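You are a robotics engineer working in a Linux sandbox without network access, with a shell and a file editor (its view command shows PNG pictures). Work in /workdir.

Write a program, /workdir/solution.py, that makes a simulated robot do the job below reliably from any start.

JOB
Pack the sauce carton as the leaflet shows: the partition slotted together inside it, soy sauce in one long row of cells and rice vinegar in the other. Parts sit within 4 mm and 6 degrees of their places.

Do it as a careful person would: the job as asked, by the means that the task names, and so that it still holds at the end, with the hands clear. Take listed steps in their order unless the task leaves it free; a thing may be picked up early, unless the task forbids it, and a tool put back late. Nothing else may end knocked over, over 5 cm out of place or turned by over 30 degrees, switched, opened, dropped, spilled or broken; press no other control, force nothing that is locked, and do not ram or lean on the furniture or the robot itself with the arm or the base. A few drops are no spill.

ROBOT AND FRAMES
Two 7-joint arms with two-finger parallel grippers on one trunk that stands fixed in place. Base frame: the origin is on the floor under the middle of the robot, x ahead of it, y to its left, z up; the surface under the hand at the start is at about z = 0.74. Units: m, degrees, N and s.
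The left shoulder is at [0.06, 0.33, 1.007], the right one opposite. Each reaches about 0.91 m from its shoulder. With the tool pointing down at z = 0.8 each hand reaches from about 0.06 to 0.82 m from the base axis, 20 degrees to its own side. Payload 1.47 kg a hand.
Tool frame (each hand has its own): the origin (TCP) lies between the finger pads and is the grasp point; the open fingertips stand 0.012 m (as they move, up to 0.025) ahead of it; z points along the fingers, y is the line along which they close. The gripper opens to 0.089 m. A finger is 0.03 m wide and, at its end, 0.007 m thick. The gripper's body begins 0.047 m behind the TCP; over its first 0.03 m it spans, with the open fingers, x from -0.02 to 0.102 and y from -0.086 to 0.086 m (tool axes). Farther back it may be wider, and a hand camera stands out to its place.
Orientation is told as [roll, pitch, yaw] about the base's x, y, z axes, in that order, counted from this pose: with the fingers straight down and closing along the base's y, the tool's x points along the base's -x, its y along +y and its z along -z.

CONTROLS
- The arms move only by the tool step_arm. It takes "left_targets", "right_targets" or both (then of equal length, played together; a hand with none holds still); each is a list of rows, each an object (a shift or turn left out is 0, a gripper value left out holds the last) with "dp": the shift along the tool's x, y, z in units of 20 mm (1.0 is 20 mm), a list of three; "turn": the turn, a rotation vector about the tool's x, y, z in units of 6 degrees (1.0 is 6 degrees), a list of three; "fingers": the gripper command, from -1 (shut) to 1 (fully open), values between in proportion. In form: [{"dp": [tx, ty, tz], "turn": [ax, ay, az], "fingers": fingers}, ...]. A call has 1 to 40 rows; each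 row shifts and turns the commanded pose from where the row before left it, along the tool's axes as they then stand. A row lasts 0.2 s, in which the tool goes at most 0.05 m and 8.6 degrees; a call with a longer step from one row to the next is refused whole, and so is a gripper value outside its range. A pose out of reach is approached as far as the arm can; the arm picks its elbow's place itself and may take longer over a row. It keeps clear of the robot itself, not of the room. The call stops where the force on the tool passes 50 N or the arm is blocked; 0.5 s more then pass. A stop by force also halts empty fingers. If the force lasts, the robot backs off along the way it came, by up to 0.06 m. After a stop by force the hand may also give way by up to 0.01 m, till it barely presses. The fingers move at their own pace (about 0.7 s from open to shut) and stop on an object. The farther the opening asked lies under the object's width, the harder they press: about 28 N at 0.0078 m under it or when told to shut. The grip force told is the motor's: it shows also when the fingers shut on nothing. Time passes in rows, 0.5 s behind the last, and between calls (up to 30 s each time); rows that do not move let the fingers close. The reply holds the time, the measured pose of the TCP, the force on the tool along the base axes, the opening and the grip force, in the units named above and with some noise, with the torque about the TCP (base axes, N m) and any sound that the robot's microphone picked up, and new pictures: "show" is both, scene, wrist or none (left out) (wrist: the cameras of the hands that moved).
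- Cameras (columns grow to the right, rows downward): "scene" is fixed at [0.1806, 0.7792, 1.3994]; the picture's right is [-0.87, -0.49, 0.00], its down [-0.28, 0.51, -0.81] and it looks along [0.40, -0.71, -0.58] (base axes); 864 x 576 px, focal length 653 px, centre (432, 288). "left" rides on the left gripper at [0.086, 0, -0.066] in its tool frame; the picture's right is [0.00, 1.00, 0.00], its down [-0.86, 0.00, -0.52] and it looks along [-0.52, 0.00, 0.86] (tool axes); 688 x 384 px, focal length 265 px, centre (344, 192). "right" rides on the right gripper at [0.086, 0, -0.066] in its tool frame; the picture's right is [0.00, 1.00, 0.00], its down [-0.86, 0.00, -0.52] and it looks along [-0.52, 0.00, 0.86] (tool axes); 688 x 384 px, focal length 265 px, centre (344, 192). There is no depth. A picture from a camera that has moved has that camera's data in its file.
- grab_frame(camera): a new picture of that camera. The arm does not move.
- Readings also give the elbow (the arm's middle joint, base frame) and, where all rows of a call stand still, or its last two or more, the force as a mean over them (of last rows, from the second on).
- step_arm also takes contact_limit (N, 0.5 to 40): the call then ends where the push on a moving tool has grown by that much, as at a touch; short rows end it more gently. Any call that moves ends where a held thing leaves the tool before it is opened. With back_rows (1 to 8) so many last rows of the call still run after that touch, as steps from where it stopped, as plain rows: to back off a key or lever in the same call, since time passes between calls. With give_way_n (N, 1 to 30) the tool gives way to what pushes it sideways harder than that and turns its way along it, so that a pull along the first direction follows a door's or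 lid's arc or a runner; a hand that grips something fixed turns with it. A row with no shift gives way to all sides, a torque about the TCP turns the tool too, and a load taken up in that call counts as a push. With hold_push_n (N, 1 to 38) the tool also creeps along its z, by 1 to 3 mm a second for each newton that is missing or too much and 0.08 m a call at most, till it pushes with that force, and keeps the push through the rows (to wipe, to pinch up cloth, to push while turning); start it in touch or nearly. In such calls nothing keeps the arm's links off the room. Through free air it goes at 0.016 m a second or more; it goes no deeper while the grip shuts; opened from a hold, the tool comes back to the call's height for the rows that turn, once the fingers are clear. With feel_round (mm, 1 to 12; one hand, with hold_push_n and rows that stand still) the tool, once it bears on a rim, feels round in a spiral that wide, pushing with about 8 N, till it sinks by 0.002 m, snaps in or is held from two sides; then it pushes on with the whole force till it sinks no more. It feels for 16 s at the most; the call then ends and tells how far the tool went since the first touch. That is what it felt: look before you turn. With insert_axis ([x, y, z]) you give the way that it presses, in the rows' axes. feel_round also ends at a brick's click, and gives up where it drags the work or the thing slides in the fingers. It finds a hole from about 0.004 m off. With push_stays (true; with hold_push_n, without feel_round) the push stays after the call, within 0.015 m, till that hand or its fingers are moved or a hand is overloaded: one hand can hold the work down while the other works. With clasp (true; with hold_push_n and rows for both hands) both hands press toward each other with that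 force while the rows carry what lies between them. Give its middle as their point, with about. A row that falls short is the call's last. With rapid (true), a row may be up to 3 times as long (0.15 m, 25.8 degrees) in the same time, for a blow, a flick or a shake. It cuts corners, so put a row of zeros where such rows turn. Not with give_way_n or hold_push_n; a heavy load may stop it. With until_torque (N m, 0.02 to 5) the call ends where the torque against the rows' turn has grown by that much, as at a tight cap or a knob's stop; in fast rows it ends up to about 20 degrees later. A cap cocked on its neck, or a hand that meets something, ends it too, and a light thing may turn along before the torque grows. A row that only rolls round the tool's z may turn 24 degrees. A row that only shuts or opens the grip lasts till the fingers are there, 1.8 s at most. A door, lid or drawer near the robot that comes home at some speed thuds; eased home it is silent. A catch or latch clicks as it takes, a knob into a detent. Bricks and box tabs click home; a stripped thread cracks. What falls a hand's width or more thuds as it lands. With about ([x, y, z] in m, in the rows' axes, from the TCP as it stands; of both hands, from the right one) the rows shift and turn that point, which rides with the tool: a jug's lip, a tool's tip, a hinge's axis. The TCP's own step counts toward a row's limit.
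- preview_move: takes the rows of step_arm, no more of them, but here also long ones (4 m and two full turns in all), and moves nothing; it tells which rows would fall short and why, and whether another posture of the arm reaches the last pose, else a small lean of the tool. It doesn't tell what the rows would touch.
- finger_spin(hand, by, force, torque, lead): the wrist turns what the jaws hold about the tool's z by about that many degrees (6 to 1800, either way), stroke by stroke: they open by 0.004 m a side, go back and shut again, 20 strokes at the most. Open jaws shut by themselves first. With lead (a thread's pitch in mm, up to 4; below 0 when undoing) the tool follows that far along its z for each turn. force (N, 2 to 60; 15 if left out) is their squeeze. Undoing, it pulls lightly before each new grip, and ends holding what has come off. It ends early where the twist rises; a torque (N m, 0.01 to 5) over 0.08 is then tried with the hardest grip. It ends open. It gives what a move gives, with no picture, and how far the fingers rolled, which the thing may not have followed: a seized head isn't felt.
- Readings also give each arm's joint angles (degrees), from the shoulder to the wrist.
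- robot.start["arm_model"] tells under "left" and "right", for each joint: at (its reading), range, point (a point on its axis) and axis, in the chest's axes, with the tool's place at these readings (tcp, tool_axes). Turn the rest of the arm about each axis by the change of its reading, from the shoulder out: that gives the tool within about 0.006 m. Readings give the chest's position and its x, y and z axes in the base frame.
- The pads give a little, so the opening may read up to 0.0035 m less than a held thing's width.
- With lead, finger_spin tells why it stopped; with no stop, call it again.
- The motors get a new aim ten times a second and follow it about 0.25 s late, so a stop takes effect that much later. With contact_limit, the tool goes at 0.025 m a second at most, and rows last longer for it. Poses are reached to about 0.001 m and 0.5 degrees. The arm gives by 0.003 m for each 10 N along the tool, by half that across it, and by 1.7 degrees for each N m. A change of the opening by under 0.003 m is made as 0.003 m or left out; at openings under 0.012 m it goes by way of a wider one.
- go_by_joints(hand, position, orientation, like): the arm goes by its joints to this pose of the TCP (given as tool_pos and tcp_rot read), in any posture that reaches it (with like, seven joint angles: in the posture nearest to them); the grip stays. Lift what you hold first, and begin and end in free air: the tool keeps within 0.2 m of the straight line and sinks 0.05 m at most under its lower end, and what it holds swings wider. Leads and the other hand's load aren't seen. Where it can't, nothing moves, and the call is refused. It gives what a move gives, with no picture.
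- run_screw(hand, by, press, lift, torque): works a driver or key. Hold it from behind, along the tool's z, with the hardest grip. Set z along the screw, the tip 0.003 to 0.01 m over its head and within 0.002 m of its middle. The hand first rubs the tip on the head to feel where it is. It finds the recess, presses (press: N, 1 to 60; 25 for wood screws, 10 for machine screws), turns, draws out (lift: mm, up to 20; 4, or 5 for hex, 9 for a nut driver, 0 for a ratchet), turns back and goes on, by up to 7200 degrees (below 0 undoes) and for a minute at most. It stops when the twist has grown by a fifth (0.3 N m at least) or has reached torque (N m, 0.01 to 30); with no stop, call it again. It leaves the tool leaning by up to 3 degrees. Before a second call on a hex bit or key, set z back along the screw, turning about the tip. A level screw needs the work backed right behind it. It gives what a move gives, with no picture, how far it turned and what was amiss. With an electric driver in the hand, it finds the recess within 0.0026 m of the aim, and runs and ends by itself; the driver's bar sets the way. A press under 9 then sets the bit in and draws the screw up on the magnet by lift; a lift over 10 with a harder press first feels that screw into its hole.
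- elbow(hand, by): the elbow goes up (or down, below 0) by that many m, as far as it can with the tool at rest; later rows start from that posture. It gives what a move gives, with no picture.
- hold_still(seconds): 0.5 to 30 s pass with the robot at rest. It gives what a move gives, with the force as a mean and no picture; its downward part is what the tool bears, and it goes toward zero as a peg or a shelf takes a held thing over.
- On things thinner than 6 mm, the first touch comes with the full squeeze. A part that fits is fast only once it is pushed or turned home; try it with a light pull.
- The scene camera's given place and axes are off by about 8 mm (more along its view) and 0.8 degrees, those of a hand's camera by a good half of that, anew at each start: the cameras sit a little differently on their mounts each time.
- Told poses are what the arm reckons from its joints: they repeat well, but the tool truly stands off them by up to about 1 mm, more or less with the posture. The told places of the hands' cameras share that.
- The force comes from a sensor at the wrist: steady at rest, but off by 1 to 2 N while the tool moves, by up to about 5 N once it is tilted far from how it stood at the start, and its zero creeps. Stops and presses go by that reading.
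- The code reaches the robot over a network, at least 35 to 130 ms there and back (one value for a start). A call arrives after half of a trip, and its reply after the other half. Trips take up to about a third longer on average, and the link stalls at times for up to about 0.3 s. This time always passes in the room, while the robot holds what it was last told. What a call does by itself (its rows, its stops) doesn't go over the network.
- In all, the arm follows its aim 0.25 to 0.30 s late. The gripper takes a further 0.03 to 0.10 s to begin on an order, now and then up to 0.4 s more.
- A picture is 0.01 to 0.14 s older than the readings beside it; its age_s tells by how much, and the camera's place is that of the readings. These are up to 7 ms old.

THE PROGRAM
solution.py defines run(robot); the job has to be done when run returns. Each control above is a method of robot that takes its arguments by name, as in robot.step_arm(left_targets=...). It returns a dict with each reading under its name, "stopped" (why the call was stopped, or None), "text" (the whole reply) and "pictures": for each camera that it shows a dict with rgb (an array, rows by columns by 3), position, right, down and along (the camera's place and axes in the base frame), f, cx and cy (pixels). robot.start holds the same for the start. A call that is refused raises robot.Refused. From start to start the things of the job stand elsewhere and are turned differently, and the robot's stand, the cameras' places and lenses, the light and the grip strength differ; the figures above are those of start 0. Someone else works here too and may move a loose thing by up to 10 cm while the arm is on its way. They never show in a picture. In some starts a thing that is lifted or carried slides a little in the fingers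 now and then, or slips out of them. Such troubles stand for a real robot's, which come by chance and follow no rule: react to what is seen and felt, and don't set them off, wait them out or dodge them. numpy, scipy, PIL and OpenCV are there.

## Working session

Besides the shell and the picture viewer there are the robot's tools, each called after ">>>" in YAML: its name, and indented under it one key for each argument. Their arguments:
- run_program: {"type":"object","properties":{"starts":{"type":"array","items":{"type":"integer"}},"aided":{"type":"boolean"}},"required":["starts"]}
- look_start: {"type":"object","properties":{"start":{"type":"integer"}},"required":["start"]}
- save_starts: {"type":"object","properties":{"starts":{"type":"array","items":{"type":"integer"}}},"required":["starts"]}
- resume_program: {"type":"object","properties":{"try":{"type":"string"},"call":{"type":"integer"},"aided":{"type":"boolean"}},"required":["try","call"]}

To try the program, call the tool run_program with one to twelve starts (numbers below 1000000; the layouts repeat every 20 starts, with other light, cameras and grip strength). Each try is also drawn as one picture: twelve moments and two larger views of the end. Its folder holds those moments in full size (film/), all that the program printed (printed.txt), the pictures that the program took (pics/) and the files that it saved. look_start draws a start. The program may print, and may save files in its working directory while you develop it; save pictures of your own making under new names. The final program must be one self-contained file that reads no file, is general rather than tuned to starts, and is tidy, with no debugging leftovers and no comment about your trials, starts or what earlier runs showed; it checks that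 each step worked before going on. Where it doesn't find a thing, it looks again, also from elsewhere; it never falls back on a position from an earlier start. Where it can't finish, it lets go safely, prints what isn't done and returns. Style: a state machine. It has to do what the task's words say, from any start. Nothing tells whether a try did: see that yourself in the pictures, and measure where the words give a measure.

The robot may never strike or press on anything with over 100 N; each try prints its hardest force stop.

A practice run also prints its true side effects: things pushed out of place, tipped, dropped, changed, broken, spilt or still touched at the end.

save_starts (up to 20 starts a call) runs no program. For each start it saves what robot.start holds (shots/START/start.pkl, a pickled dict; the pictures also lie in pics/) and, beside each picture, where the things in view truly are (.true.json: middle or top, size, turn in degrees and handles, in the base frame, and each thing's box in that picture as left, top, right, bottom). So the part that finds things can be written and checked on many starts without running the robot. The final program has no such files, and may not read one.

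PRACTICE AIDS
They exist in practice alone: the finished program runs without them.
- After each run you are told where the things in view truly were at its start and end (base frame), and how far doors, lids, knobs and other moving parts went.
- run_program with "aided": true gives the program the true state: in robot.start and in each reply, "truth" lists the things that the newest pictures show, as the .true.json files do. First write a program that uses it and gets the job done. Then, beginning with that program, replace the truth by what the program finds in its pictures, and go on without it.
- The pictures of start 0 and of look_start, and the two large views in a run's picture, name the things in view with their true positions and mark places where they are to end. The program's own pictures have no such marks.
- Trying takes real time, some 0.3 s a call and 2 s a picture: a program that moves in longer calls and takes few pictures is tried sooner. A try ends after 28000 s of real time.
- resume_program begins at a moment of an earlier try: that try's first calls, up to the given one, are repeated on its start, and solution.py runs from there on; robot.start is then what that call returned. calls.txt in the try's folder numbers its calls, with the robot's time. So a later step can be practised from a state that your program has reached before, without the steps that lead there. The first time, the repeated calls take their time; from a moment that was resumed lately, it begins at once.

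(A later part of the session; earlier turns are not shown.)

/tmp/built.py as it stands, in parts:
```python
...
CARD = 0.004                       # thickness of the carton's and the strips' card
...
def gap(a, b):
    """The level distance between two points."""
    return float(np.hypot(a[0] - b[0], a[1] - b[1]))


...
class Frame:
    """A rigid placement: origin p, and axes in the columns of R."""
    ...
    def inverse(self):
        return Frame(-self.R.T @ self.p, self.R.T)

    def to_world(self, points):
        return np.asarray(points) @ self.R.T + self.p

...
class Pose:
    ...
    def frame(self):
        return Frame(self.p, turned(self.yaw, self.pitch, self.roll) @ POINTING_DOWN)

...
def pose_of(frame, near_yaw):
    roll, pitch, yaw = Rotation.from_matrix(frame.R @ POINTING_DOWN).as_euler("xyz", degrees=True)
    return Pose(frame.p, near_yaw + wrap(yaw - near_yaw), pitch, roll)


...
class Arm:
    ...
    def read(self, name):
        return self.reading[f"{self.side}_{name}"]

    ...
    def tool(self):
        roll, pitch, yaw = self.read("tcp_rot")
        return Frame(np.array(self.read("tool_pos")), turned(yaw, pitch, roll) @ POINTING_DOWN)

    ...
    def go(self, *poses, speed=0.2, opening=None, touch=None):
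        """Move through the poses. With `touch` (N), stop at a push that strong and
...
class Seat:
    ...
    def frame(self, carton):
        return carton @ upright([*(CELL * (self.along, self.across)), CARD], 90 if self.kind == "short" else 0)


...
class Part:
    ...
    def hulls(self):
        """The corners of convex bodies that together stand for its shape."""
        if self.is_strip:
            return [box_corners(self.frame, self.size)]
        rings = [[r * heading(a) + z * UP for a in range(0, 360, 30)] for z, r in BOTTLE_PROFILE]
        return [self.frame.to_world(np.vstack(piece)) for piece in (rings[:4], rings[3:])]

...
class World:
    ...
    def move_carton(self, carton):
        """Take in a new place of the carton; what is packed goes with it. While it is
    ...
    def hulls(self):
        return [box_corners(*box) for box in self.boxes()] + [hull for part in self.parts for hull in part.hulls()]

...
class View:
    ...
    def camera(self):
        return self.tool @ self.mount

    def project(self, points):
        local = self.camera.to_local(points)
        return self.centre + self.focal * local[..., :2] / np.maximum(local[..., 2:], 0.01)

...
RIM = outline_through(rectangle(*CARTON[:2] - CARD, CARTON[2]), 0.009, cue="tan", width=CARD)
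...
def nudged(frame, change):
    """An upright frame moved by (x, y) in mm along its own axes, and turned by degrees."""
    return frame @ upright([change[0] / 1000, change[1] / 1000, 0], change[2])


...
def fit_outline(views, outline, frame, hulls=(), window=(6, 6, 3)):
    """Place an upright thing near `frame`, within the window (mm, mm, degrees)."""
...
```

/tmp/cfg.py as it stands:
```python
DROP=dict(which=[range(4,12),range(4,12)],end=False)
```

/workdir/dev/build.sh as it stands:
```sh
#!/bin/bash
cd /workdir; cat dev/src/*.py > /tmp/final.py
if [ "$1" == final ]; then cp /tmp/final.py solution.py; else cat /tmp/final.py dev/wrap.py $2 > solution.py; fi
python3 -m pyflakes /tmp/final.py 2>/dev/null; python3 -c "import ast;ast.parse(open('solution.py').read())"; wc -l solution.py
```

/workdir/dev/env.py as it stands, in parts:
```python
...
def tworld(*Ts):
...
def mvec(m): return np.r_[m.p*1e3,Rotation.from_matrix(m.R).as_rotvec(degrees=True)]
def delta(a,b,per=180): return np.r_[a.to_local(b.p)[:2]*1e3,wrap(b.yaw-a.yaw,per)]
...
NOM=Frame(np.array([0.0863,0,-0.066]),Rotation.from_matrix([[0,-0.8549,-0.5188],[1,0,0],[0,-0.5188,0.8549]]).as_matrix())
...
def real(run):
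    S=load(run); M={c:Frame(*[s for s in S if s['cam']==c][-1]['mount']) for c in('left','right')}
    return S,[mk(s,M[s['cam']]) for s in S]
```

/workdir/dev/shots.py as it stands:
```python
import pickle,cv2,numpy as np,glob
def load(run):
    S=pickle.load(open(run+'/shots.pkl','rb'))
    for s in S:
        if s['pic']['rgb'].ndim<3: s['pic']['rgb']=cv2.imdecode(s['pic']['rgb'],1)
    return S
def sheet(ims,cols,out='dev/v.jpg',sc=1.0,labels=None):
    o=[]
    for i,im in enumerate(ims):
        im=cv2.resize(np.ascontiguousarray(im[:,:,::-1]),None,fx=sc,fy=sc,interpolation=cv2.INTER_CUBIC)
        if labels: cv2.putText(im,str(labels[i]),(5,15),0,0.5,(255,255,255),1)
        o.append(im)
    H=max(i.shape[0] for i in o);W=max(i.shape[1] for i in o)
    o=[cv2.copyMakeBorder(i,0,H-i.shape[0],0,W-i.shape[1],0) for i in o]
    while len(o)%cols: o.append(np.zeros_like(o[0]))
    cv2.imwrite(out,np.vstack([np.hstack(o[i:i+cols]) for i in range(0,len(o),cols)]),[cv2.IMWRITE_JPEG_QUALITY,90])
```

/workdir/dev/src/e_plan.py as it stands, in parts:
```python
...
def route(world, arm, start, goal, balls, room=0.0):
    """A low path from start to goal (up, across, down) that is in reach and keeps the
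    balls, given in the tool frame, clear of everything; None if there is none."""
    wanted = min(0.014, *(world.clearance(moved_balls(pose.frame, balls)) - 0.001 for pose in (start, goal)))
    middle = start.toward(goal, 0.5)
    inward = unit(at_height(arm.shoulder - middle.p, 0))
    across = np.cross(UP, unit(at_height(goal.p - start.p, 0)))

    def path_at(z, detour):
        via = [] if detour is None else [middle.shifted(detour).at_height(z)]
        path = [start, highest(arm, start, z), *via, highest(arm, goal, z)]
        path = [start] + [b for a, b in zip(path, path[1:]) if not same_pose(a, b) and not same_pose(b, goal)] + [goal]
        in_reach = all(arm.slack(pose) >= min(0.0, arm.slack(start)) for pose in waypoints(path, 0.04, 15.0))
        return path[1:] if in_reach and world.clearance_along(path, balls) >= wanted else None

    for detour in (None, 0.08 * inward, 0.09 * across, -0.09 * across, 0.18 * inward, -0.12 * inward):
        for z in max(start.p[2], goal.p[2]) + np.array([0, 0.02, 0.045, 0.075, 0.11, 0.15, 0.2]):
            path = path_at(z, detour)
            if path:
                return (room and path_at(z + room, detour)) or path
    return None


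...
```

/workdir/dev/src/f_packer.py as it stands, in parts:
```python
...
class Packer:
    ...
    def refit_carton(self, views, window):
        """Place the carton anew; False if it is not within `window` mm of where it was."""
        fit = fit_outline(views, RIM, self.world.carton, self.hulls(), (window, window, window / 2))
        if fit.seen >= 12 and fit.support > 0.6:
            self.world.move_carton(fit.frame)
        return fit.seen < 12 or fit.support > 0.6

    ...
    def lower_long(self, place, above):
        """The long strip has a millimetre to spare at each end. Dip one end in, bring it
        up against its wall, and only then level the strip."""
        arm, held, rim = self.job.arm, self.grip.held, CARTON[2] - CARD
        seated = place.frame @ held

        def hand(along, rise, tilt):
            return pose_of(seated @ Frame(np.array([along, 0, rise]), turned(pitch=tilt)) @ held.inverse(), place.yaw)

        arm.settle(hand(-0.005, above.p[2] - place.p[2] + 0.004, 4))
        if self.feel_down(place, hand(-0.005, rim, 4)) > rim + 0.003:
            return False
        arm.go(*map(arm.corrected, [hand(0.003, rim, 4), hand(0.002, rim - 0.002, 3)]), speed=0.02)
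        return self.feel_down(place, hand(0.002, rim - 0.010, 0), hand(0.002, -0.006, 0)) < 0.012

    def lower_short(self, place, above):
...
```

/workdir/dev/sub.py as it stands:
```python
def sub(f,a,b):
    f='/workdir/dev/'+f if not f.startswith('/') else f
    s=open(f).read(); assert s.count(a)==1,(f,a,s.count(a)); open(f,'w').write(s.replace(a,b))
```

```bash
cd /workdir && cat > /tmp/t4.py <<'EOF'
exec(open('dev/env.py').read())
S,V=real('runs/023_start123')
for c in('left','right'): print(c,np.round(mvec(NOM.inverse()@[v for v in V if v.side==c][-1].mount),2))
for i,(s,v) in enumerate(zip(S[:50],V)):
    W=tworld(s['truth'])
    if not W.carton or gap(v.tool.p,W.carton.p)>0.23: continue
    fit=fit_outline([v],RIM,W.carton,W.hulls(),(6,6,3)); d=delta(W.carton,fit.frame)
    print(i,s['tag'],v.side,np.round(W.carton.p[:2],3),np.round(fit.frame.p[:2],4),np.round(d,1),np.round(fit.doubt,2),fit.seen,round(fit.support,2),round(pose_of(v.tool,0).yaw),round(pose_of(v.tool,0).pitch))
EOF
python3 /tmp/t4.py; grep -E "^     seen" runs/023_start123/log.txt
```

```text
left [ 2.1   4.93 10.76  0.47 -0.05  0.12]
right [-2.54 -0.86  6.08  0.7   0.37 -0.27]
2 survey left [0.593 0.008] [0.5927 0.0069] [ 1.1 -0.1  0.3] [0.3  0.24 0.21] 65 1.0 161 31
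6 survey right [0.593 0.008] [0.5939 0.0074] [0.4 1.  0.4] [0.3  0.21 0.18] 76 1.0 -158 31
8 examine right [0.593 0.008] [0.594  0.0079] [-0.1  1.   0.4] [0.19 0.14 0.12] 76 1.0 -43 12
9 examine right [0.593 0.008] [0.5937 0.0076] [0.2 0.8 0.4] [0.17 0.13 0.11] 76 1.0 -148 20
10 examine right [0.593 0.008] [0.5939 0.0074] [0.4 0.9 0.4] [0.18 0.14 0.11] 76 1.0 107 12
11 examine left [0.593 0.008] [0.5925 0.0072] [ 0.9 -0.3  0.3] [0.19 0.14 0.12] 74 1.0 44 12
12 examine left [0.593 0.008] [0.5926 0.0072] [ 0.9 -0.2  0.4] [0.18 0.12 0.1 ] 76 1.0 149 20
13 examine left [0.593 0.008] [0.5925 0.0069] [ 1.1 -0.3  0.3] [0.18 0.14 0.12] 75 1.0 -106 12
19 carry long left [0.593 0.008] [0.5923 0.0069] [ 1.2 -0.5  0.4] [1.29 0.11 0.11] 47 1.0 80 0
20 release long left [0.594 0.011] [0.5932 0.0111] [ 0.  -0.8  0.3] [6.   0.16 0.16] 29 1.0 80 0
21 release long left [0.594 0.011] [0.5932 0.0111] [-0.  -0.8  0.3] [6.   0.17 0.17] 27 0.96 80 0
22 release long left [0.594 0.011] [0.5932 0.0111] [-0.  -0.8  0.3] [6.   0.17 0.17] 27 1.0 80 0
23 release long left [0.594 0.011] [0.5932 0.0111] [-0.  -0.8  0.3] [6.   0.16 0.16] 27 1.0 80 0
24 release long left [0.594 0.011] [0.5932 0.0111] [-0.  -0.8  0.3] [6.   0.16 0.16] 27 1.0 80 0
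25 release long left [0.594 0.011] [0.5932 0.0111] [-0.  -0.8  0.4] [6.   0.16 0.16] 27 1.0 80 0
26 check long left [0.594 0.011] [0.5928 0.0096] [ 1.6 -1.   0.4] [0.61 0.13 0.16] 37 1.0 80 0
30 carry short left [0.594 0.011] [0.5926 0.0092] [ 2.  -1.1  0.4] [0.19 0.12 0.1 ] 69 1.0 170 0
31 check short left [0.594 0.011] [0.5923 0.0088] [ 2.5 -1.3  0.3] [0.18 0.09 0.08] 64 1.0 170 0
35 carry short left [0.594 0.011] [0.5924 0.009 ] [ 2.3 -1.3  0.3] [0.22 0.12 0.1 ] 70 1.0 170 0
36 check short left [0.594 0.01 ] [0.5924 0.0092] [ 1.1 -1.4  0.3] [0.16 0.09 0.08] 61 0.99 171 0
40 carry short left [0.594 0.01 ] [0.5925 0.0088] [ 1.4 -1.3  0.3] [0.22 0.12 0.1 ] 66 1.0 170 0
41 check short left [0.593 0.01 ] [0.5924 0.0092] [ 0.9 -0.5  0.3] [0.18 0.09 0.08] 58 0.98 170 0
42 pick soy right [0.593 0.01 ] [0.5938 0.0094] [0.4 0.9 0.4] [0.24 0.28 0.24] 24 1.0 -153 15
43 pick soy right [0.593 0.01 ] [0.5937 0.0096] [0.2 0.7 0.4] [0.23 0.34 0.28] 19 1.0 -153 15
44 carry soy right [0.593 0.01 ] [0.594  0.0097] [0.2 1.  0.5] [0.23 0.29 0.25] 22 1.0 -153 15
45 carry soy right [0.593 0.01 ] [0.5939 0.0095] [0.4 1.  0.4] [0.3  0.25 0.19] 42 1.0 -144 15
46 check soy right [0.593 0.01 ] [0.594  0.0098] [0.  1.  0.5] [0.27 0.17 0.15] 51 0.98 -144 15
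     seen [-0.   0.2] 0.0 TRUE [0. 0. 0.] tilt 0 yaw 1  
     seen [-0.  -0.9] -0.9 TRUE [-0.6 -2.1  0. ] tilt 0 yaw -1 proud -0.7[44.6 31.9] 
     seen [-0.  -0.4] -0.3 TRUE [-0.3  0.3  0. ] tilt 1 yaw 0 proud -0.4[44.4 33.2] 
     seen [-0.  -0.5] 0.0 TRUE [-0.7 -0.5  0. ] tilt 0 yaw 1 proud -0.5[44.8 33.5] 
     seen [0.7 0.5] TRUE [0.1 0.6 0. ] tilt 0  
     seen [0.7 0.2] TRUE [-0.3  0.3  0. ] tilt 0  
     seen [0.3 0.4] TRUE [-0.6 -0.   0. ] tilt 0  
     seen [0.8 0.2] TRUE [-0.1  0.8  0. ] tilt 0  
     seen [ 0.8 -2.3] TRUE [ 0.7 -3.8  0. ] tilt 0  
     seen [0.5 1.1] TRUE [-0.6  0.9  0. ] tilt 0  
     seen [-0.7  0.9] TRUE [-0.9  0.6  0. ] tilt 0  
     seen [-0.8  0.2] TRUE [-0.3  0.4  0. ] tilt 0  
```

```bash
cd /workdir && cat > /tmp/p5.py <<'EOF'
exec(open('/workdir/dev/sub.py').read())
F='src/f_packer.py'
sub(F,'''        """Place the carton anew; False if it is not within `window` mm of where it was."""
        fit = fit_outline(views, RIM, self.world.carton, self.hulls(), (window, window, window / 2))
        if fit.seen >= 12 and fit.support > 0.6:
            self.world.move_carton(fit.frame)
''','''        """Place the carton anew, in those directions that the pictures fix well; False
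        if it is not within `window` mm of where it was."""
        before = self.world.carton
        fit = fit_outline(views, RIM, before, self.hulls(), (window, window, window / 2))
        if fit.seen >= 12 and fit.support > 0.6:
            change = before.inverse() @ fit.frame
            self.world.move_carton(nudged(before, np.array([*change.p[:2] * 1000, change.yaw]) * (fit.doubt < 0.5)))
''')
sub(F,'''        arm.go(*map(arm.corrected, [hand(0.003, rim, 4), hand(0.002, rim - 0.002, 3)]), speed=0.02)
''','''        arm.go(*map(arm.corrected, [hand(0.003, rim, 4), hand(0.002, rim - 0.002, 3)]), speed=0.02)
        self.world.move_carton(Frame(seated.to_world([0.002, 0, -CARD]), self.world.carton.R))
''')
sub('src/e_plan.py','''    for detour in (None, 0.08 * inward, 0.09 * across, -0.09 * across, 0.18 * inward, -0.12 * inward):
        for z in max(start.p[2], goal.p[2]) + np.array([0, 0.02, 0.045, 0.075, 0.11, 0.15, 0.2]):
            path = path_at(z, detour)
            if path:
                return (room and path_at(z + room, detour)) or path
    return None
''','''    detours = [None] + [size * side * across for size in (0.04, 0.08, 0.12, 0.16) for side in (1, -1)] + [0.15 * inward]
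    for rise, detour in itertools.product((0, 0.02, 0.045, 0.075, 0.11, 0.15, 0.2), detours):
        z = max(start.p[2], goal.p[2]) + rise
        path = path_at(z, detour)
        if path:
            return (room and path_at(z + room, detour)) or path
    return None
''')
sub('src/e_plan.py','''    """A low path from start to goal (up, across, down) that is in reach and keeps the
    balls, given in the tool frame, clear of everything; None if there is none."""''','''    """A path from start to goal (up, across, down) that is in reach and keeps the balls,
    given in the tool frame, clear of everything; None if there is none. It goes round
    things rather than over them."""''')
EOF
python3 /tmp/p5.py; echo "DROP=dict(which=[range(0,4)],end=True)" > /tmp/cfg.py; dev/build.sh x /tmp/cfg.py
```

```text
1788 solution.py
```

>>> run_program:
  starts: [124,125,126,127,128,129,130,131,132,133,134,135]
  aided: true

```text
start 124: the program ran to its end; ended at 291 s after 153 calls; force stops 0; side effects: none; picture: runs/024_start124/film.png
truly, at the start (base frame, m): open sauce carton middle [0.578, 0.069, 0.773], turned -90.0 degrees; long partition strip middle [0.576, 0.372, 0.795], turned -82.0 degrees; short partition strip middle [0.525, 0.307, 0.795], turned -82.0 degrees; short partition strip middle [0.633, 0.438, 0.795], turned -82.0 degrees; short partition strip middle [0.454, 0.414, 0.795], turned -82.0 degrees; soy sauce bottle middle [0.444, 0.006, 0.815], turned 115.0 degrees; soy sauce bottle middle [0.702, -0.224, 0.815], turned -2.0 degrees; soy sauce bottle middle [0.516, -0.166, 0.815], turned 119.0 degrees; soy sauce bottle middle [0.61, -0.134, 0.815], turned 41.0 degrees; rice vinegar bottle middle [0.869, -0.349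, 0.815], turned -131.0 degrees; rice vinegar bottle middle [0.702, 0.023, 0.815], turned 142.0 degrees; rice vinegar bottle middle [0.432, -0.085, 0.815], turned 142.0 degrees; rice vinegar bottle middle [0.716, -0.076, 0.815], turned 145.0 degrees; strip holder middle [0.552, 0.369, 0.753], turned -82.0 degrees
truly, at the end (base frame, m): open sauce carton middle [0.579, 0.071, 0.773], turned -90.0 degrees; long partition strip middle [0.579, 0.069, 0.789], turned 90.0 degrees; short partition strip middle [0.579, 0.069, 0.789], turned 0.0 degrees; short partition strip middle [0.633, 0.438, 0.795], turned -82.0 degrees; short partition strip middle [0.414, 0.375, 0.759], turned -93.0 degrees; soy sauce bottle middle [0.444, 0.006, 0.815], turned 115.0 degrees; soy sauce bottle middle [0.702, -0.224, 0.815], turned -2.0 degrees; soy sauce bottle middle [0.516, -0.166, 0.815], turned 119.0 degrees; soy sauce bottle middle [0.61, -0.134, 0.815], turned 41.0 degrees; rice vinegar bottle middle [0.869, -0.349, 0.815], turned -131.0 degrees; rice vinegar bottle middle [0.702, 0.023, 0.815], turned 142.0 degrees; rice vinegar bottle middle [0.432, -0.085, 0.815], turned 142.0 degrees; rice vinegar bottle middle [0.716, -0.076, 0.815], turned 145.0 degrees; strip holder middle [0.551, 0.369, 0.753], turned -82.0 degrees
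CARRY: the left arm did not get to its pose: dropped on purpose

start 125: the program ran to its end; ended at 323 s after 162 calls; force stops 0; side effects: none; picture: runs/024_start125/film.png
truly, at the start (base frame, m): open sauce carton middle [0.656, 0.025, 0.773], turned -11.0 degrees; long partition strip middle [0.645, 0.254, 0.795], turned -87.0 degrees; short partition strip middle [0.588, 0.193, 0.795], turned -87.0 degrees; short partition strip middle [0.707, 0.315, 0.795], turned -87.0 degrees; short partition strip middle [0.527, 0.306, 0.795], turned -87.0 degrees; soy sauce bottle middle [0.675, -0.556, 0.815], turned 150.0 degrees; soy sauce bottle middle [0.491, -0.511, 0.815], turned 140.0 degrees; soy sauce bottle middle [0.89, -0.286, 0.815], turned 138.0 degrees; soy sauce bottle middle [0.471, 0.013, 0.815], turned 143.0 degrees; rice vinegar bottle middle [0.729, -0.323, 0.815], turned 137.0 degrees; rice vinegar bottle middle [0.538, -0.333, 0.815], turned -112.0 degrees; rice vinegar bottle middle [0.655, -0.13, 0.815], turned 27.0 degrees; rice vinegar bottle middle [0.637, -0.306, 0.815], turned -48.0 degrees; strip holder middle [0.62, 0.252, 0.753], turned -87.0 degrees
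truly, at the end (base frame, m): open sauce carton middle [0.632, 0.03, 0.773], turned -10.0 degrees; long partition strip middle [0.631, 0.03, 0.789], turned -10.0 degrees; short partition strip middle [0.619, 0.089, 0.81], turned -102.0 degrees; short partition strip middle [0.707, 0.315, 0.795], turned -87.0 degrees; short partition strip middle [0.527, 0.306, 0.795], turned -87.0 degrees; soy sauce bottle middle [0.675, -0.556, 0.815], turned 150.0 degrees; soy sauce bottle middle [0.491, -0.511, 0.815], turned 140.0 degrees; soy sauce bottle middle [0.89, -0.286, 0.815], turned 138.0 degrees; soy sauce bottle middle [0.471, 0.013, 0.815], turned 143.0 degrees; rice vinegar bottle middle [0.729, -0.323, 0.815], turned 137.0 degrees; rice vinegar bottle middle [0.538, -0.333, 0.815], turned -112.0 degrees; rice vinegar bottle middle [0.655, -0.13, 0.815], turned 27.0 degrees; rice vinegar bottle middle [0.637, -0.306, 0.815], turned -48.0 degrees; strip holder middle [0.62, 0.252, 0.753], turned -87.0 degrees
CARRY: the left arm did not get to its pose: dropped on purpose

start 126: the program ran to its end; ended at 346 s after 182 calls; force stops 0; side effects: none; picture: runs/024_start126/film.png
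truly, at the start (base frame, m): open sauce carton middle [0.473, -0.037, 0.773], turned -1.0 degrees; long partition strip middle [0.54, 0.362, 0.795], turned -88.0 degrees; short partition strip middle [0.482, 0.302, 0.795], turned -88.0 degrees; short partition strip middle [0.603, 0.422, 0.795], turned -88.0 degrees; short partition strip middle [0.423, 0.416, 0.795], turned -88.0 degrees; soy sauce bottle middle [0.378, 0.163, 0.815], turned -126.0 degrees; soy sauce bottle middle [0.589, -0.318, 0.815], turned -21.0 degrees; soy sauce bottle middle [0.423, -0.45, 0.815], turned 169.0 degrees; soy sauce bottle middle [0.547, -0.181, 0.815], turned -70.0 degrees; rice vinegar bottle middle [0.387, -0.16, 0.815], turned -109.0 degrees; rice vinegar bottle middle [0.643, 0.073, 0.815], turned 175.0 degrees; rice vinegar bottle middle [0.647, -0.178, 0.815], turned -86.0 degrees; rice vinegar bottle middle [0.521, -0.429, 0.815], turned -89.0 degrees; strip holder middle [0.515, 0.361, 0.753], turned -88.0 degrees; leaflet middle [0.832, 0.01, 0.873], turned -86.0 degrees
truly, at the end (base frame, m): open sauce carton middle [0.473, -0.037, 0.773], turned -1.0 degrees; long partition strip middle [0.474, -0.037, 0.789], turned 179.0 degrees; short partition strip middle [0.525, 0.242, 0.768], turned -89.0 degrees; short partition strip middle [0.603, 0.422, 0.795], turned -88.0 degrees; short partition strip middle [0.423, 0.416, 0.795], turned -88.0 degrees; soy sauce bottle middle [0.378, 0.163, 0.815], turned -126.0 degrees; soy sauce bottle middle [0.589, -0.318, 0.815], turned -21.0 degrees; soy sauce bottle middle [0.423, -0.45, 0.815], turned 169.0 degrees; soy sauce bottle middle [0.547, -0.181, 0.815], turned -70.0 degrees; rice vinegar bottle middle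 [0.387, -0.16, 0.815], turned -109.0 degrees; rice vinegar bottle middle [0.643, 0.073, 0.815], turned 175.0 degrees; rice vinegar bottle middle [0.647, -0.178, 0.815], turned -86.0 degrees; rice vinegar bottle middle [0.521, -0.429, 0.815], turned -89.0 degrees; strip holder middle [0.515, 0.361, 0.753], turned -88.0 degrees
PICK: the left arm did not get to its pose: stopped in row 6 (left hand): the held thing left the tool; the commanded pose is now the measured one
CARRY: the left arm did not get to its pose: dropped on purpose

start 127: the program ran to its end; ended at 265 s after 140 calls; force stops 0; side effects: none; picture: runs/024_start127/film.png
truly, at the start (base frame, m): open sauce carton middle [0.536, 0.033, 0.773], turned -65.0 degrees; long partition strip middle [0.445, 0.366, 0.795], turned -98.0 degrees; short partition strip middle [0.378, 0.317, 0.795], turned -98.0 degrees; short partition strip middle [0.517, 0.415, 0.795], turned -98.0 degrees; short partition strip middle [0.339, 0.439, 0.795], turned -98.0 degrees; soy sauce bottle middle [0.625, -0.192, 0.815], turned 80.0 degrees; soy sauce bottle middle [0.324, -0.255, 0.815], turned -1.0 degrees; soy sauce bottle middle [0.356, -0.402, 0.815], turned -53.0 degrees; soy sauce bottle middle [0.387, 0.085, 0.815], turned 161.0 degrees; rice vinegar bottle middle [0.532, -0.205, 0.815], turned -24.0 degrees; rice vinegar bottle middle [0.36, 0.003, 0.815], turned 139.0 degrees; rice vinegar bottle middle [0.597, -0.295, 0.815], turned -36.0 degrees; rice vinegar bottle middle [0.386, -0.137, 0.815], turned -35.0 degrees; strip holder middle [0.42, 0.369, 0.753], turned -98.0 degrees; leaflet middle [0.772, -0.042, 0.873], turned -90.0 degrees
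truly, at the end (base frame, m): open sauce carton middle [0.535, 0.035, 0.773], turned -66.0 degrees; long partition strip middle [0.533, 0.035, 0.789], turned 115.0 degrees; short partition strip middle [0.534, 0.036, 0.789], turned -156.0 degrees; short partition strip middle [0.607, 0.185, 0.742], turned 90.0 degrees; short partition strip middle [0.339, 0.439, 0.795], turned -98.0 degrees; soy sauce bottle middle [0.625, -0.192, 0.815], turned 80.0 degrees; soy sauce bottle middle [0.324, -0.255, 0.815], turned -1.0 degrees; soy sauce bottle middle [0.356, -0.402, 0.815], turned -53.0 degrees; soy sauce bottle middle [0.387, 0.085, 0.815], turned 161.0 degrees; rice vinegar bottle middle [0.532, -0.205, 0.815], turned -24.0 degrees; rice vinegar bottle middle [0.36, 0.003, 0.815], turned 139.0 degrees; rice vinegar bottle middle [0.597, -0.295, 0.815], turned -36.0 degrees; rice vinegar bottle middle [0.386, -0.137, 0.815], turned -35.0 degrees; strip holder middle [0.42, 0.369, 0.753], turned -98.0 degrees
CARRY: the left arm did not get to its pose: dropped on purpose

start 128: the program ran to its end; ended at 305 s after 165 calls; force stops 0; side effects: none; picture: runs/024_start128/film.png
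truly, at the start (base frame, m): open sauce carton middle [0.542, -0.072, 0.773], turned -77.0 degrees; long partition strip middle [0.591, 0.228, 0.795], turned -100.0 degrees; short partition strip middle [0.522, 0.182, 0.795], turned -100.0 degrees; short partition strip middle [0.665, 0.274, 0.795], turned -100.0 degrees; short partition strip middle [0.488, 0.305, 0.795], turned -100.0 degrees; soy sauce bottle middle [0.723, -0.102, 0.815], turned -109.0 degrees; soy sauce bottle middle [0.466, -0.517, 0.815], turned 161.0 degrees; soy sauce bottle middle [0.554, -0.478, 0.815], turned 138.0 degrees; soy sauce bottle middle [0.768, -0.187, 0.815], turned -7.0 degrees; rice vinegar bottle middle [0.655, -0.241, 0.815], turned -175.0 degrees; rice vinegar bottle middle [0.545, -0.316, 0.815], turned -59.0 degrees; rice vinegar bottle middle [0.646, -0.495, 0.815], turned 158.0 degrees; rice vinegar bottle middle [0.717, -0.362, 0.815], turned 17.0 degrees; strip holder middle [0.567, 0.233, 0.753], turned -100.0 degrees
truly, at the end (base frame, m): open sauce carton middle [0.541, -0.072, 0.773], turned -77.0 degrees; long partition strip middle [0.54, -0.071, 0.789], turned 103.0 degrees; short partition strip middle [0.541, -0.071, 0.789], turned 11.0 degrees; short partition strip middle [0.553, -0.126, 0.789], turned -167.0 degrees; short partition strip middle [0.537, 0.227, 0.768], turned -113.0 degrees; soy sauce bottle middle [0.723, -0.102, 0.815], turned -109.0 degrees; soy sauce bottle middle [0.466, -0.517, 0.815], turned 161.0 degrees; soy sauce bottle middle [0.554, -0.478, 0.815], turned 138.0 degrees; soy sauce bottle middle [0.768, -0.187, 0.815], turned -7.0 degrees; rice vinegar bottle middle [0.655, -0.241, 0.815], turned -175.0 degrees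; rice vinegar bottle middle [0.545, -0.316, 0.815], turned -59.0 degrees; rice vinegar bottle middle [0.646, -0.495, 0.815], turned 158.0 degrees; rice vinegar bottle middle [0.717, -0.362, 0.815], turned 17.0 degrees; strip holder middle [0.567, 0.233, 0.753], turned -100.0 degrees
CARRY: the left arm did not get to its pose: dropped on purpose

start 129: the program ran to its end; ended at 230 s after 118 calls; force stops 0; side effects: none; picture: runs/024_start129/film.png
truly, at the start (base frame, m): open sauce carton middle [0.399, 0.05, 0.773], turned -155.0 degrees; long partition strip middle [0.39, 0.315, 0.795], turned -79.0 degrees; short partition strip middle [0.342, 0.246, 0.795], turned -79.0 degrees; short partition strip middle [0.442, 0.384, 0.795], turned -79.0 degrees; short partition strip middle [0.266, 0.35, 0.795], turned -79.0 degrees; soy sauce bottle middle [0.522, -0.292, 0.815], turned -47.0 degrees; soy sauce bottle middle [0.245, -0.412, 0.815], turned 154.0 degrees; soy sauce bottle middle [0.276, -0.097, 0.815], turned -2.0 degrees; soy sauce bottle middle [0.439, -0.213, 0.815], turned 64.0 degrees; rice vinegar bottle middle [0.432, -0.295, 0.815], turned 32.0 degrees; rice vinegar bottle middle [0.299, -0.226, 0.815], turned 1.0 degrees; rice vinegar bottle middle [0.39, -0.464, 0.815], turned -112.0 degrees; rice vinegar bottle middle [0.628, -0.257, 0.815], turned -170.0 degrees; leaflet middle [0.681, 0.088, 0.873], turned -82.0 degrees; strip holder middle [0.365, 0.31, 0.753], turned -79.0 degrees
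truly, at the end (base frame, m): open sauce carton middle [0.398, 0.049, 0.773], turned -155.0 degrees; long partition strip middle [0.398, 0.049, 0.789], turned 25.0 degrees; short partition strip middle [0.338, 0.246, 0.795], turned -79.0 degrees; short partition strip middle [0.442, 0.384, 0.795], turned -79.0 degrees; short partition strip middle [0.266, 0.35, 0.795], turned -79.0 degrees; soy sauce bottle middle [0.522, -0.292, 0.815], turned -47.0 degrees; soy sauce bottle middle [0.245, -0.412, 0.815], turned 154.0 degrees; soy sauce bottle middle [0.276, -0.097, 0.815], turned -2.0 degrees; soy sauce bottle middle [0.439, -0.213, 0.815], turned 64.0 degrees; rice vinegar bottle middle [0.432, -0.295, 0.815], turned 32.0 degrees; rice vinegar bottle middle [0.299, -0.226, 0.815], turned 1.0 degrees; rice vinegar bottle middle [0.39, -0.464, 0.815], turned -112.0 degrees; rice vinegar bottle middle [0.628, -0.257, 0.815], turned -170.0 degrees; strip holder middle [0.365, 0.31, 0.753], turned -79.0 degrees; leaflet middle [0.681, 0.088, 0.873], turned -82.0 degrees
CARRY: the left arm did not get to its pose: dropped on purpose

start 130: the program ran to its end; ended at 339 s after 177 calls; force stops 0; side effects: none; picture: runs/024_start130/film.png
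truly, at the start (base frame, m): open sauce carton middle [0.405, 0.112, 0.773], turned 175.0 degrees; long partition strip middle [0.424, 0.389, 0.795], turned -80.0 degrees; short partition strip middle [0.375, 0.322, 0.795], turned -80.0 degrees; short partition strip middle [0.478, 0.458, 0.795], turned -80.0 degrees; short partition strip middle [0.301, 0.427, 0.795], turned -80.0 degrees; soy sauce bottle middle [0.536, -0.031, 0.815], turned -8.0 degrees; soy sauce bottle middle [0.736, -0.14, 0.815], turned -139.0 degrees; soy sauce bottle middle [0.399, -0.252, 0.815], turned -151.0 degrees; soy sauce bottle middle [0.53, -0.146, 0.815], turned -106.0 degrees; rice vinegar bottle middle [0.418, -0.378, 0.815], turned 113.0 degrees; rice vinegar bottle middle [0.305, -0.104, 0.815], turned -45.0 degrees; rice vinegar bottle middle [0.511, -0.281, 0.815], turned 144.0 degrees; rice vinegar bottle middle [0.627, -0.277, 0.815], turned -175.0 degrees; leaflet middle [0.717, 0.13, 0.873], turned -96.0 degrees; strip holder middle [0.399, 0.385, 0.753], turned -80.0 degrees
truly, at the end (base frame, m): open sauce carton middle [0.403, 0.112, 0.773], turned 175.0 degrees; long partition strip middle [0.401, 0.082, 0.779], turned 175.0 degrees; short partition strip middle [0.401, 0.216, 0.81], turned -78.0 degrees; short partition strip middle [0.478, 0.458, 0.795], turned -80.0 degrees; short partition strip middle [0.301, 0.427, 0.795], turned -80.0 degrees; soy sauce bottle middle [0.536, -0.031, 0.815], turned -8.0 degrees; soy sauce bottle middle [0.736, -0.14, 0.815], turned -139.0 degrees; soy sauce bottle middle [0.399, -0.252, 0.815], turned -151.0 degrees; soy sauce bottle middle [0.53, -0.146, 0.815], turned -106.0 degrees; rice vinegar bottle middle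 [0.418, -0.378, 0.815], turned 113.0 degrees; rice vinegar bottle middle [0.305, -0.104, 0.815], turned -45.0 degrees; rice vinegar bottle middle [0.511, -0.281, 0.815], turned 144.0 degrees; rice vinegar bottle middle [0.627, -0.277, 0.815], turned -175.0 degrees; strip holder middle [0.399, 0.385, 0.753], turned -80.0 degrees
PICK: the left arm did not get to its pose: stopped in row 6 (left hand): the held thing left the tool; the commanded pose is now the measured one
CARRY: the left arm did not get to its pose: dropped on purpose

start 131: the program ran to its end; ended at 300 s after 164 calls; force stops 0; side effects: none; picture: runs/024_start131/film.png
truly, at the start (base frame, m): open sauce carton middle [0.476, -0.026, 0.773], turned 177.0 degrees; long partition strip middle [0.58, 0.234, 0.795], turned -63.0 degrees; short partition strip middle [0.552, 0.155, 0.795], turned -63.0 degrees; short partition strip middle [0.612, 0.315, 0.795], turned -63.0 degrees; short partition strip middle [0.451, 0.234, 0.795], turned -63.0 degrees; soy sauce bottle middle [0.406, -0.332, 0.815], turned -99.0 degrees; soy sauce bottle middle [0.515, -0.405, 0.815], turned -14.0 degrees; soy sauce bottle middle [0.611, -0.335, 0.815], turned 114.0 degrees; soy sauce bottle middle [0.64, -0.106, 0.815], turned 178.0 degrees; rice vinegar bottle middle [0.445, -0.524, 0.815], turned -21.0 degrees; rice vinegar bottle middle [0.816, -0.41, 0.815], turned -142.0 degrees; rice vinegar bottle middle [0.536, -0.177, 0.815], turned -46.0 degrees; rice vinegar bottle middle [0.603, -0.457, 0.815], turned 84.0 degrees; strip holder middle [0.557, 0.223, 0.753], turned -63.0 degrees
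truly, at the end (base frame, m): open sauce carton middle [0.476, -0.026, 0.773], turned 177.0 degrees; long partition strip middle [0.475, -0.026, 0.789], turned -2.0 degrees; short partition strip middle [0.476, -0.026, 0.789], turned -92.0 degrees; short partition strip middle [0.51, 0.21, 0.768], turned -61.0 degrees; short partition strip middle [0.532, -0.028, 0.789], turned -92.0 degrees; soy sauce bottle middle [0.406, -0.332, 0.815], turned -99.0 degrees; soy sauce bottle middle [0.515, -0.405, 0.815], turned -14.0 degrees; soy sauce bottle middle [0.611, -0.335, 0.815], turned 114.0 degrees; soy sauce bottle middle [0.64, -0.106, 0.815], turned 178.0 degrees; rice vinegar bottle middle [0.445, -0.524, 0.815], turned -21.0 degrees; rice vinegar bottle middle [0.816, -0.41, 0.815], turned -142.0 degrees; rice vinegar bottle middle [0.536, -0.177, 0.815], turned -46.0 degrees; rice vinegar bottle middle [0.603, -0.457, 0.815], turned 84.0 degrees; strip holder middle [0.557, 0.223, 0.753], turned -63.0 degrees
CARRY: the left arm did not get to its pose: dropped on purpose

start 132: the program ran to its end; ended at 309 s after 171 calls; force stops 0; side effects: none; picture: runs/024_start132/film.png
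truly, at the start (base frame, m): open sauce carton middle [0.57, -0.098, 0.773], turned -94.0 degrees; long partition strip middle [0.642, 0.208, 0.795], turned -95.0 degrees; short partition strip middle [0.577, 0.155, 0.795], turned -95.0 degrees; short partition strip middle [0.711, 0.26, 0.795], turned -95.0 degrees; short partition strip middle [0.532, 0.276, 0.795], turned -95.0 degrees; soy sauce bottle middle [0.576, -0.305, 0.815], turned 51.0 degrees; soy sauce bottle middle [0.686, -0.51, 0.815], turned -37.0 degrees; soy sauce bottle middle [0.735, -0.335, 0.815], turned -155.0 degrees; soy sauce bottle middle [0.442, 0.01, 0.815], turned 157.0 degrees; rice vinegar bottle middle [0.693, -0.106, 0.815], turned 54.0 degrees; rice vinegar bottle middle [0.483, -0.485, 0.815], turned -18.0 degrees; rice vinegar bottle middle [0.454, -0.172, 0.815], turned -19.0 degrees; rice vinegar bottle middle [0.581, -0.506, 0.815], turned 38.0 degrees; strip holder middle [0.617, 0.21, 0.753], turned -95.0 degrees
truly, at the end (base frame, m): open sauce carton middle [0.57, -0.095, 0.773], turned -94.0 degrees; long partition strip middle [0.569, -0.094, 0.789], turned -94.0 degrees; short partition strip middle [0.569, -0.094, 0.789], turned -4.0 degrees; short partition strip middle [0.636, 0.031, 0.781], turned 174.0 degrees; short partition strip middle [0.566, -0.15, 0.789], turned 176.0 degrees; soy sauce bottle middle [0.576, -0.305, 0.815], turned 51.0 degrees; soy sauce bottle middle [0.686, -0.51, 0.815], turned -37.0 degrees; soy sauce bottle middle [0.735, -0.335, 0.815], turned -155.0 degrees; soy sauce bottle middle [0.442, 0.01, 0.815], turned 157.0 degrees; rice vinegar bottle middle [0.693, -0.106, 0.815], turned 54.0 degrees; rice vinegar bottle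 middle [0.483, -0.485, 0.815], turned -18.0 degrees; rice vinegar bottle middle [0.454, -0.172, 0.815], turned -19.0 degrees; rice vinegar bottle middle [0.581, -0.506, 0.815], turned 38.0 degrees; strip holder middle [0.617, 0.21, 0.753], turned -95.0 degrees
CARRY: the left arm did not get to its pose: dropped on purpose

start 133: the program ran to its end; ended at 270 s after 140 calls; force stops 0; side effects: none; picture: runs/024_start133/film.png
truly, at the start (base frame, m): open sauce carton middle [0.43, -0.005, 0.773], turned -98.0 degrees; long partition strip middle [0.63, 0.266, 0.795], turned -92.0 degrees; short partition strip middle [0.569, 0.21, 0.795], turned -92.0 degrees; short partition strip middle [0.697, 0.322, 0.795], turned -92.0 degrees; short partition strip middle [0.517, 0.328, 0.795], turned -92.0 degrees; soy sauce bottle middle [0.713, -0.472, 0.815], turned 129.0 degrees; soy sauce bottle middle [0.514, -0.402, 0.815], turned -48.0 degrees; soy sauce bottle middle [0.433, -0.382, 0.815], turned 84.0 degrees; soy sauce bottle middle [0.563, 0.017, 0.815], turned 49.0 degrees; rice vinegar bottle middle [0.593, -0.127, 0.815], turned 146.0 degrees; rice vinegar bottle middle [0.604, -0.549, 0.815], turned 55.0 degrees; rice vinegar bottle middle [0.694, -0.235, 0.815], turned 81.0 degrees; rice vinegar bottle middle [0.654, -0.312, 0.815], turned 140.0 degrees; strip holder middle [0.605, 0.267, 0.753], turned -92.0 degrees
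truly, at the end (base frame, m): open sauce carton middle [0.43, -0.003, 0.773], turned -98.0 degrees; long partition strip middle [0.43, -0.003, 0.789], turned 82.0 degrees; short partition strip middle [0.43, -0.003, 0.789], turned -6.0 degrees; short partition strip middle [0.697, 0.322, 0.795], turned -92.0 degrees; short partition strip middle [0.458, 0.145, 0.783], turned 160.0 degrees; soy sauce bottle middle [0.713, -0.472, 0.815], turned 129.0 degrees; soy sauce bottle middle [0.514, -0.402, 0.815], turned -48.0 degrees; soy sauce bottle middle [0.433, -0.382, 0.815], turned 84.0 degrees; soy sauce bottle middle [0.563, 0.017, 0.815], turned 49.0 degrees; rice vinegar bottle middle [0.593, -0.127, 0.815], turned 146.0 degrees; rice vinegar bottle middle [0.604, -0.549, 0.815], turned 55.0 degrees; rice vinegar bottle middle [0.694, -0.235, 0.815], turned 81.0 degrees; rice vinegar bottle middle [0.654, -0.312, 0.815], turned 140.0 degrees; strip holder middle [0.605, 0.267, 0.753], turned -92.0 degrees
CARRY: the left arm did not get to its pose: dropped on purpose

start 134: the program ran to its end; ended at 373 s after 203 calls; force stops 0; side effects: none; picture: runs/024_start134/film.png
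truly, at the start (base frame, m): open sauce carton middle [0.393, 0.047, 0.773], turned -8.0 degrees; long partition strip middle [0.55, 0.304, 0.795], turned -93.0 degrees; short partition strip middle [0.487, 0.249, 0.795], turned -93.0 degrees; short partition strip middle [0.617, 0.359, 0.795], turned -93.0 degrees; short partition strip middle [0.437, 0.367, 0.795], turned -93.0 degrees; soy sauce bottle middle [0.528, -0.141, 0.815], turned -56.0 degrees; soy sauce bottle middle [0.504, -0.386, 0.815], turned -163.0 degrees; soy sauce bottle middle [0.599, -0.286, 0.815], turned 124.0 degrees; soy sauce bottle middle [0.354, -0.428, 0.815], turned -8.0 degrees; rice vinegar bottle middle [0.514, -0.479, 0.815], turned -53.0 degrees; rice vinegar bottle middle [0.435, -0.293, 0.815], turned -61.0 degrees; rice vinegar bottle middle [0.308, -0.137, 0.815], turned -174.0 degrees; rice vinegar bottle middle [0.563, 0.001, 0.815], turned 1.0 degrees; strip holder middle [0.525, 0.305, 0.753], turned -93.0 degrees; leaflet middle [0.799, -0.005, 0.873], turned -98.0 degrees
truly, at the end (base frame, m): open sauce carton middle [0.392, 0.047, 0.773], turned -8.0 degrees; long partition strip middle [0.393, 0.047, 0.789], turned 172.0 degrees; short partition strip middle [0.393, 0.047, 0.789], turned -98.0 degrees; short partition strip middle [0.54, 0.344, 0.768], turned -112.0 degrees; short partition strip middle [0.448, 0.039, 0.789], turned 82.0 degrees; soy sauce bottle middle [0.528, -0.141, 0.815], turned -56.0 degrees; soy sauce bottle middle [0.504, -0.386, 0.815], turned -163.0 degrees; soy sauce bottle middle [0.599, -0.286, 0.815], turned 124.0 degrees; soy sauce bottle middle [0.354, -0.428, 0.815], turned -8.0 degrees; rice vinegar bottle middle [0.514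, -0.479, 0.815], turned -53.0 degrees; rice vinegar bottle middle [0.435, -0.293, 0.815], turned -61.0 degrees; rice vinegar bottle middle [0.308, -0.137, 0.815], turned -174.0 degrees; rice vinegar bottle middle [0.563, 0.001, 0.815], turned 1.0 degrees; strip holder middle [0.524, 0.305, 0.753], turned -93.0 degrees
CARRY: the left arm did not get to its pose: dropped on purpose

start 135: the program ran to its end; ended at 457 s after 218 calls; force stops 0; side effects: none; picture: runs/024_start135/film.png
truly, at the start (base frame, m): open sauce carton middle [0.607, 0.004, 0.773], turned 87.0 degrees; long partition strip middle [0.62, 0.35, 0.795], turned -117.0 degrees; short partition strip middle [0.541, 0.326, 0.795], turned -117.0 degrees; short partition strip middle [0.705, 0.372, 0.795], turned -117.0 degrees; short partition strip middle [0.544, 0.454, 0.795], turned -117.0 degrees; soy sauce bottle middle [0.627, -0.166, 0.815], turned 94.0 degrees; soy sauce bottle middle [0.498, -0.273, 0.815], turned -68.0 degrees; soy sauce bottle middle [0.681, -0.406, 0.815], turned -156.0 degrees; soy sauce bottle middle [0.672, -0.288, 0.815], turned 78.0 degrees; rice vinegar bottle middle [0.797, -0.094, 0.815], turned 86.0 degrees; rice vinegar bottle middle [0.49, -0.145, 0.815], turned 148.0 degrees; rice vinegar bottle middle [0.483, -0.372, 0.815], turned -100.0 degrees; rice vinegar bottle middle [0.433, -0.001, 0.815], turned -173.0 degrees; strip holder middle [0.598, 0.362, 0.753], turned -117.0 degrees
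truly, at the end (base frame, m): open sauce carton middle [0.607, 0.004, 0.773], turned 87.0 degrees; long partition strip middle [0.607, 0.003, 0.789], turned 87.0 degrees; short partition strip middle [0.607, 0.003, 0.789], turned 177.0 degrees; short partition strip middle [0.777, 0.224, 0.742], turned -62.0 degrees; short partition strip middle [0.544, 0.454, 0.795], turned -117.0 degrees; soy sauce bottle middle [0.627, -0.166, 0.815], turned 94.0 degrees; soy sauce bottle middle [0.498, -0.273, 0.815], turned -68.0 degrees; soy sauce bottle middle [0.681, -0.406, 0.815], turned -156.0 degrees; soy sauce bottle middle [0.672, -0.288, 0.815], turned 78.0 degrees; rice vinegar bottle middle [0.797, -0.094, 0.815], turned 86.0 degrees; rice vinegar bottle middle [0.49, -0.145, 0.815], turned 148.0 degrees; rice vinegar bottle middle [0.483, -0.372, 0.815], turned -100.0 degrees; rice vinegar bottle middle [0.433, -0.001, 0.815], turned -173.0 degrees; strip holder middle [0.598, 0.362, 0.753], turned -117.0 degrees
CARRY: the left arm did not get to its pose: dropped on purpose
```

```bash
cd /workdir; grep -E "DROP|FALLEN|!! pick|stop:" runs/024_*/log.txt | sed 's/runs.024_start//; s/.log.txt//; s/ partition strip//' | cut -c1-130; cat > /tmp/t5.py <<'EOF'
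exec(open('dev/env.py').read())
ims=[];L=[]
for run in sorted(glob.glob('runs/024_*')):
    S,V=real(run)
    best=None
    for s,v in list(zip(S,V))[-14:]:
        for t in s['truth']:
            if 'strip' in t['name'] and 'short' in t['name'] and t['tilt']>4:
                u=v.project(np.array(t['centre'])); d=np.linalg.norm(v.camera.p-t['centre'])
                if 90<u[0]<600 and 60<u[1]<260 and (best is None or d<best[0]): best=(d,v,u)
    if best:
        d,v,u=best; r=int(265*0.13/d); im=cv2.copyMakeBorder((np.clip((v.rgb/255.)**0.7,0,1)*255).astype(np.uint8),200,200,200,200,0); u=u.astype(int)+200
        ims.append(cv2.resize(im[u[1]-r:u[1]+r,u[0]-r:u[0]+r],(330,330),interpolation=cv2.INTER_CUBIC)); L.append(run[-3:])
sheet(ims,4,labels=L)
EOF
python3 /tmp/t5.py
```

```text
124:   DROP short row 4 [0.494 0.291 0.972] call 118
124:   FALLEN short [0.414, 0.375, 0.759] yaw -93.0 tilt 108 call 153
125:   DROP short row 6 [0.631 0.031 0.972] call 130
125:   FALLEN short [0.619, 0.089, 0.81] yaw -102.0 tilt 10 call 162
126:      stop: stopped in row 6 (left hand): the held thing left the tool; the commanded pose is now the measured one
126:  !! pick t=137.8 call 70 shot 22: Setback('the left arm did not get to its pose: stopped in row 6 (left hand): the held thing
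126:   DROP short row 4 [0.476 0.151 0.972] call 144
126:   FALLEN short [0.525, 0.242, 0.768] yaw -89.0 tilt 90 call 182
127:   DROP short row 10 [0.555 0.024 0.972] call 105
127:   FALLEN short [0.607, 0.185, 0.742] yaw 90.0 tilt 90 call 140
128:   DROP short row 4 [0.506 0.16  0.972] call 130
128:   FALLEN short [0.537, 0.227, 0.768] yaw -113.0 tilt 90 call 165
129:   DROP short row 2 [0.36  0.181 0.972] call 82
129:   FALLEN short [0.338, 0.246, 0.795] yaw -79.0 tilt 7 call 118
130:      stop: stopped in row 6 (left hand): the held thing left the tool; the commanded pose is now the measured one
130:  !! pick t=107.8 call 50 shot 17: Setback('the left arm did not get to its pose: stopped in row 6 (left hand): the held thing
130:   DROP short row 7 [0.402 0.112 0.97 ] call 138
130:   FALLEN long [0.401, 0.082, 0.779] yaw 175.0 tilt 40 call 177
130:   FALLEN short [0.401, 0.216, 0.81] yaw -78.0 tilt 76 call 177
131:   DROP short row 5 [0.515 0.146 0.972] call 129
131:   FALLEN short [0.51, 0.21, 0.768] yaw -61.0 tilt 90 call 164
132:   DROP short row 10 [0.598 0.01  0.972] call 136
132:   FALLEN short [0.636, 0.031, 0.781] yaw 174.0 tilt 27 call 171
133:   DROP short row 9 [0.451 0.061 0.971] call 104
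133:   FALLEN short [0.458, 0.145, 0.783] yaw 160.0 tilt 59 call 140
134:   DROP short row 5 [0.558 0.295 0.971] call 168
134:   FALLEN short [0.54, 0.344, 0.768] yaw -112.0 tilt 90 call 203
135:   DROP short row 6 [0.649 0.141 0.971] call 183
135:   FALLEN short [0.777, 0.224, 0.742] yaw -62.0 tilt 90 call 218
```

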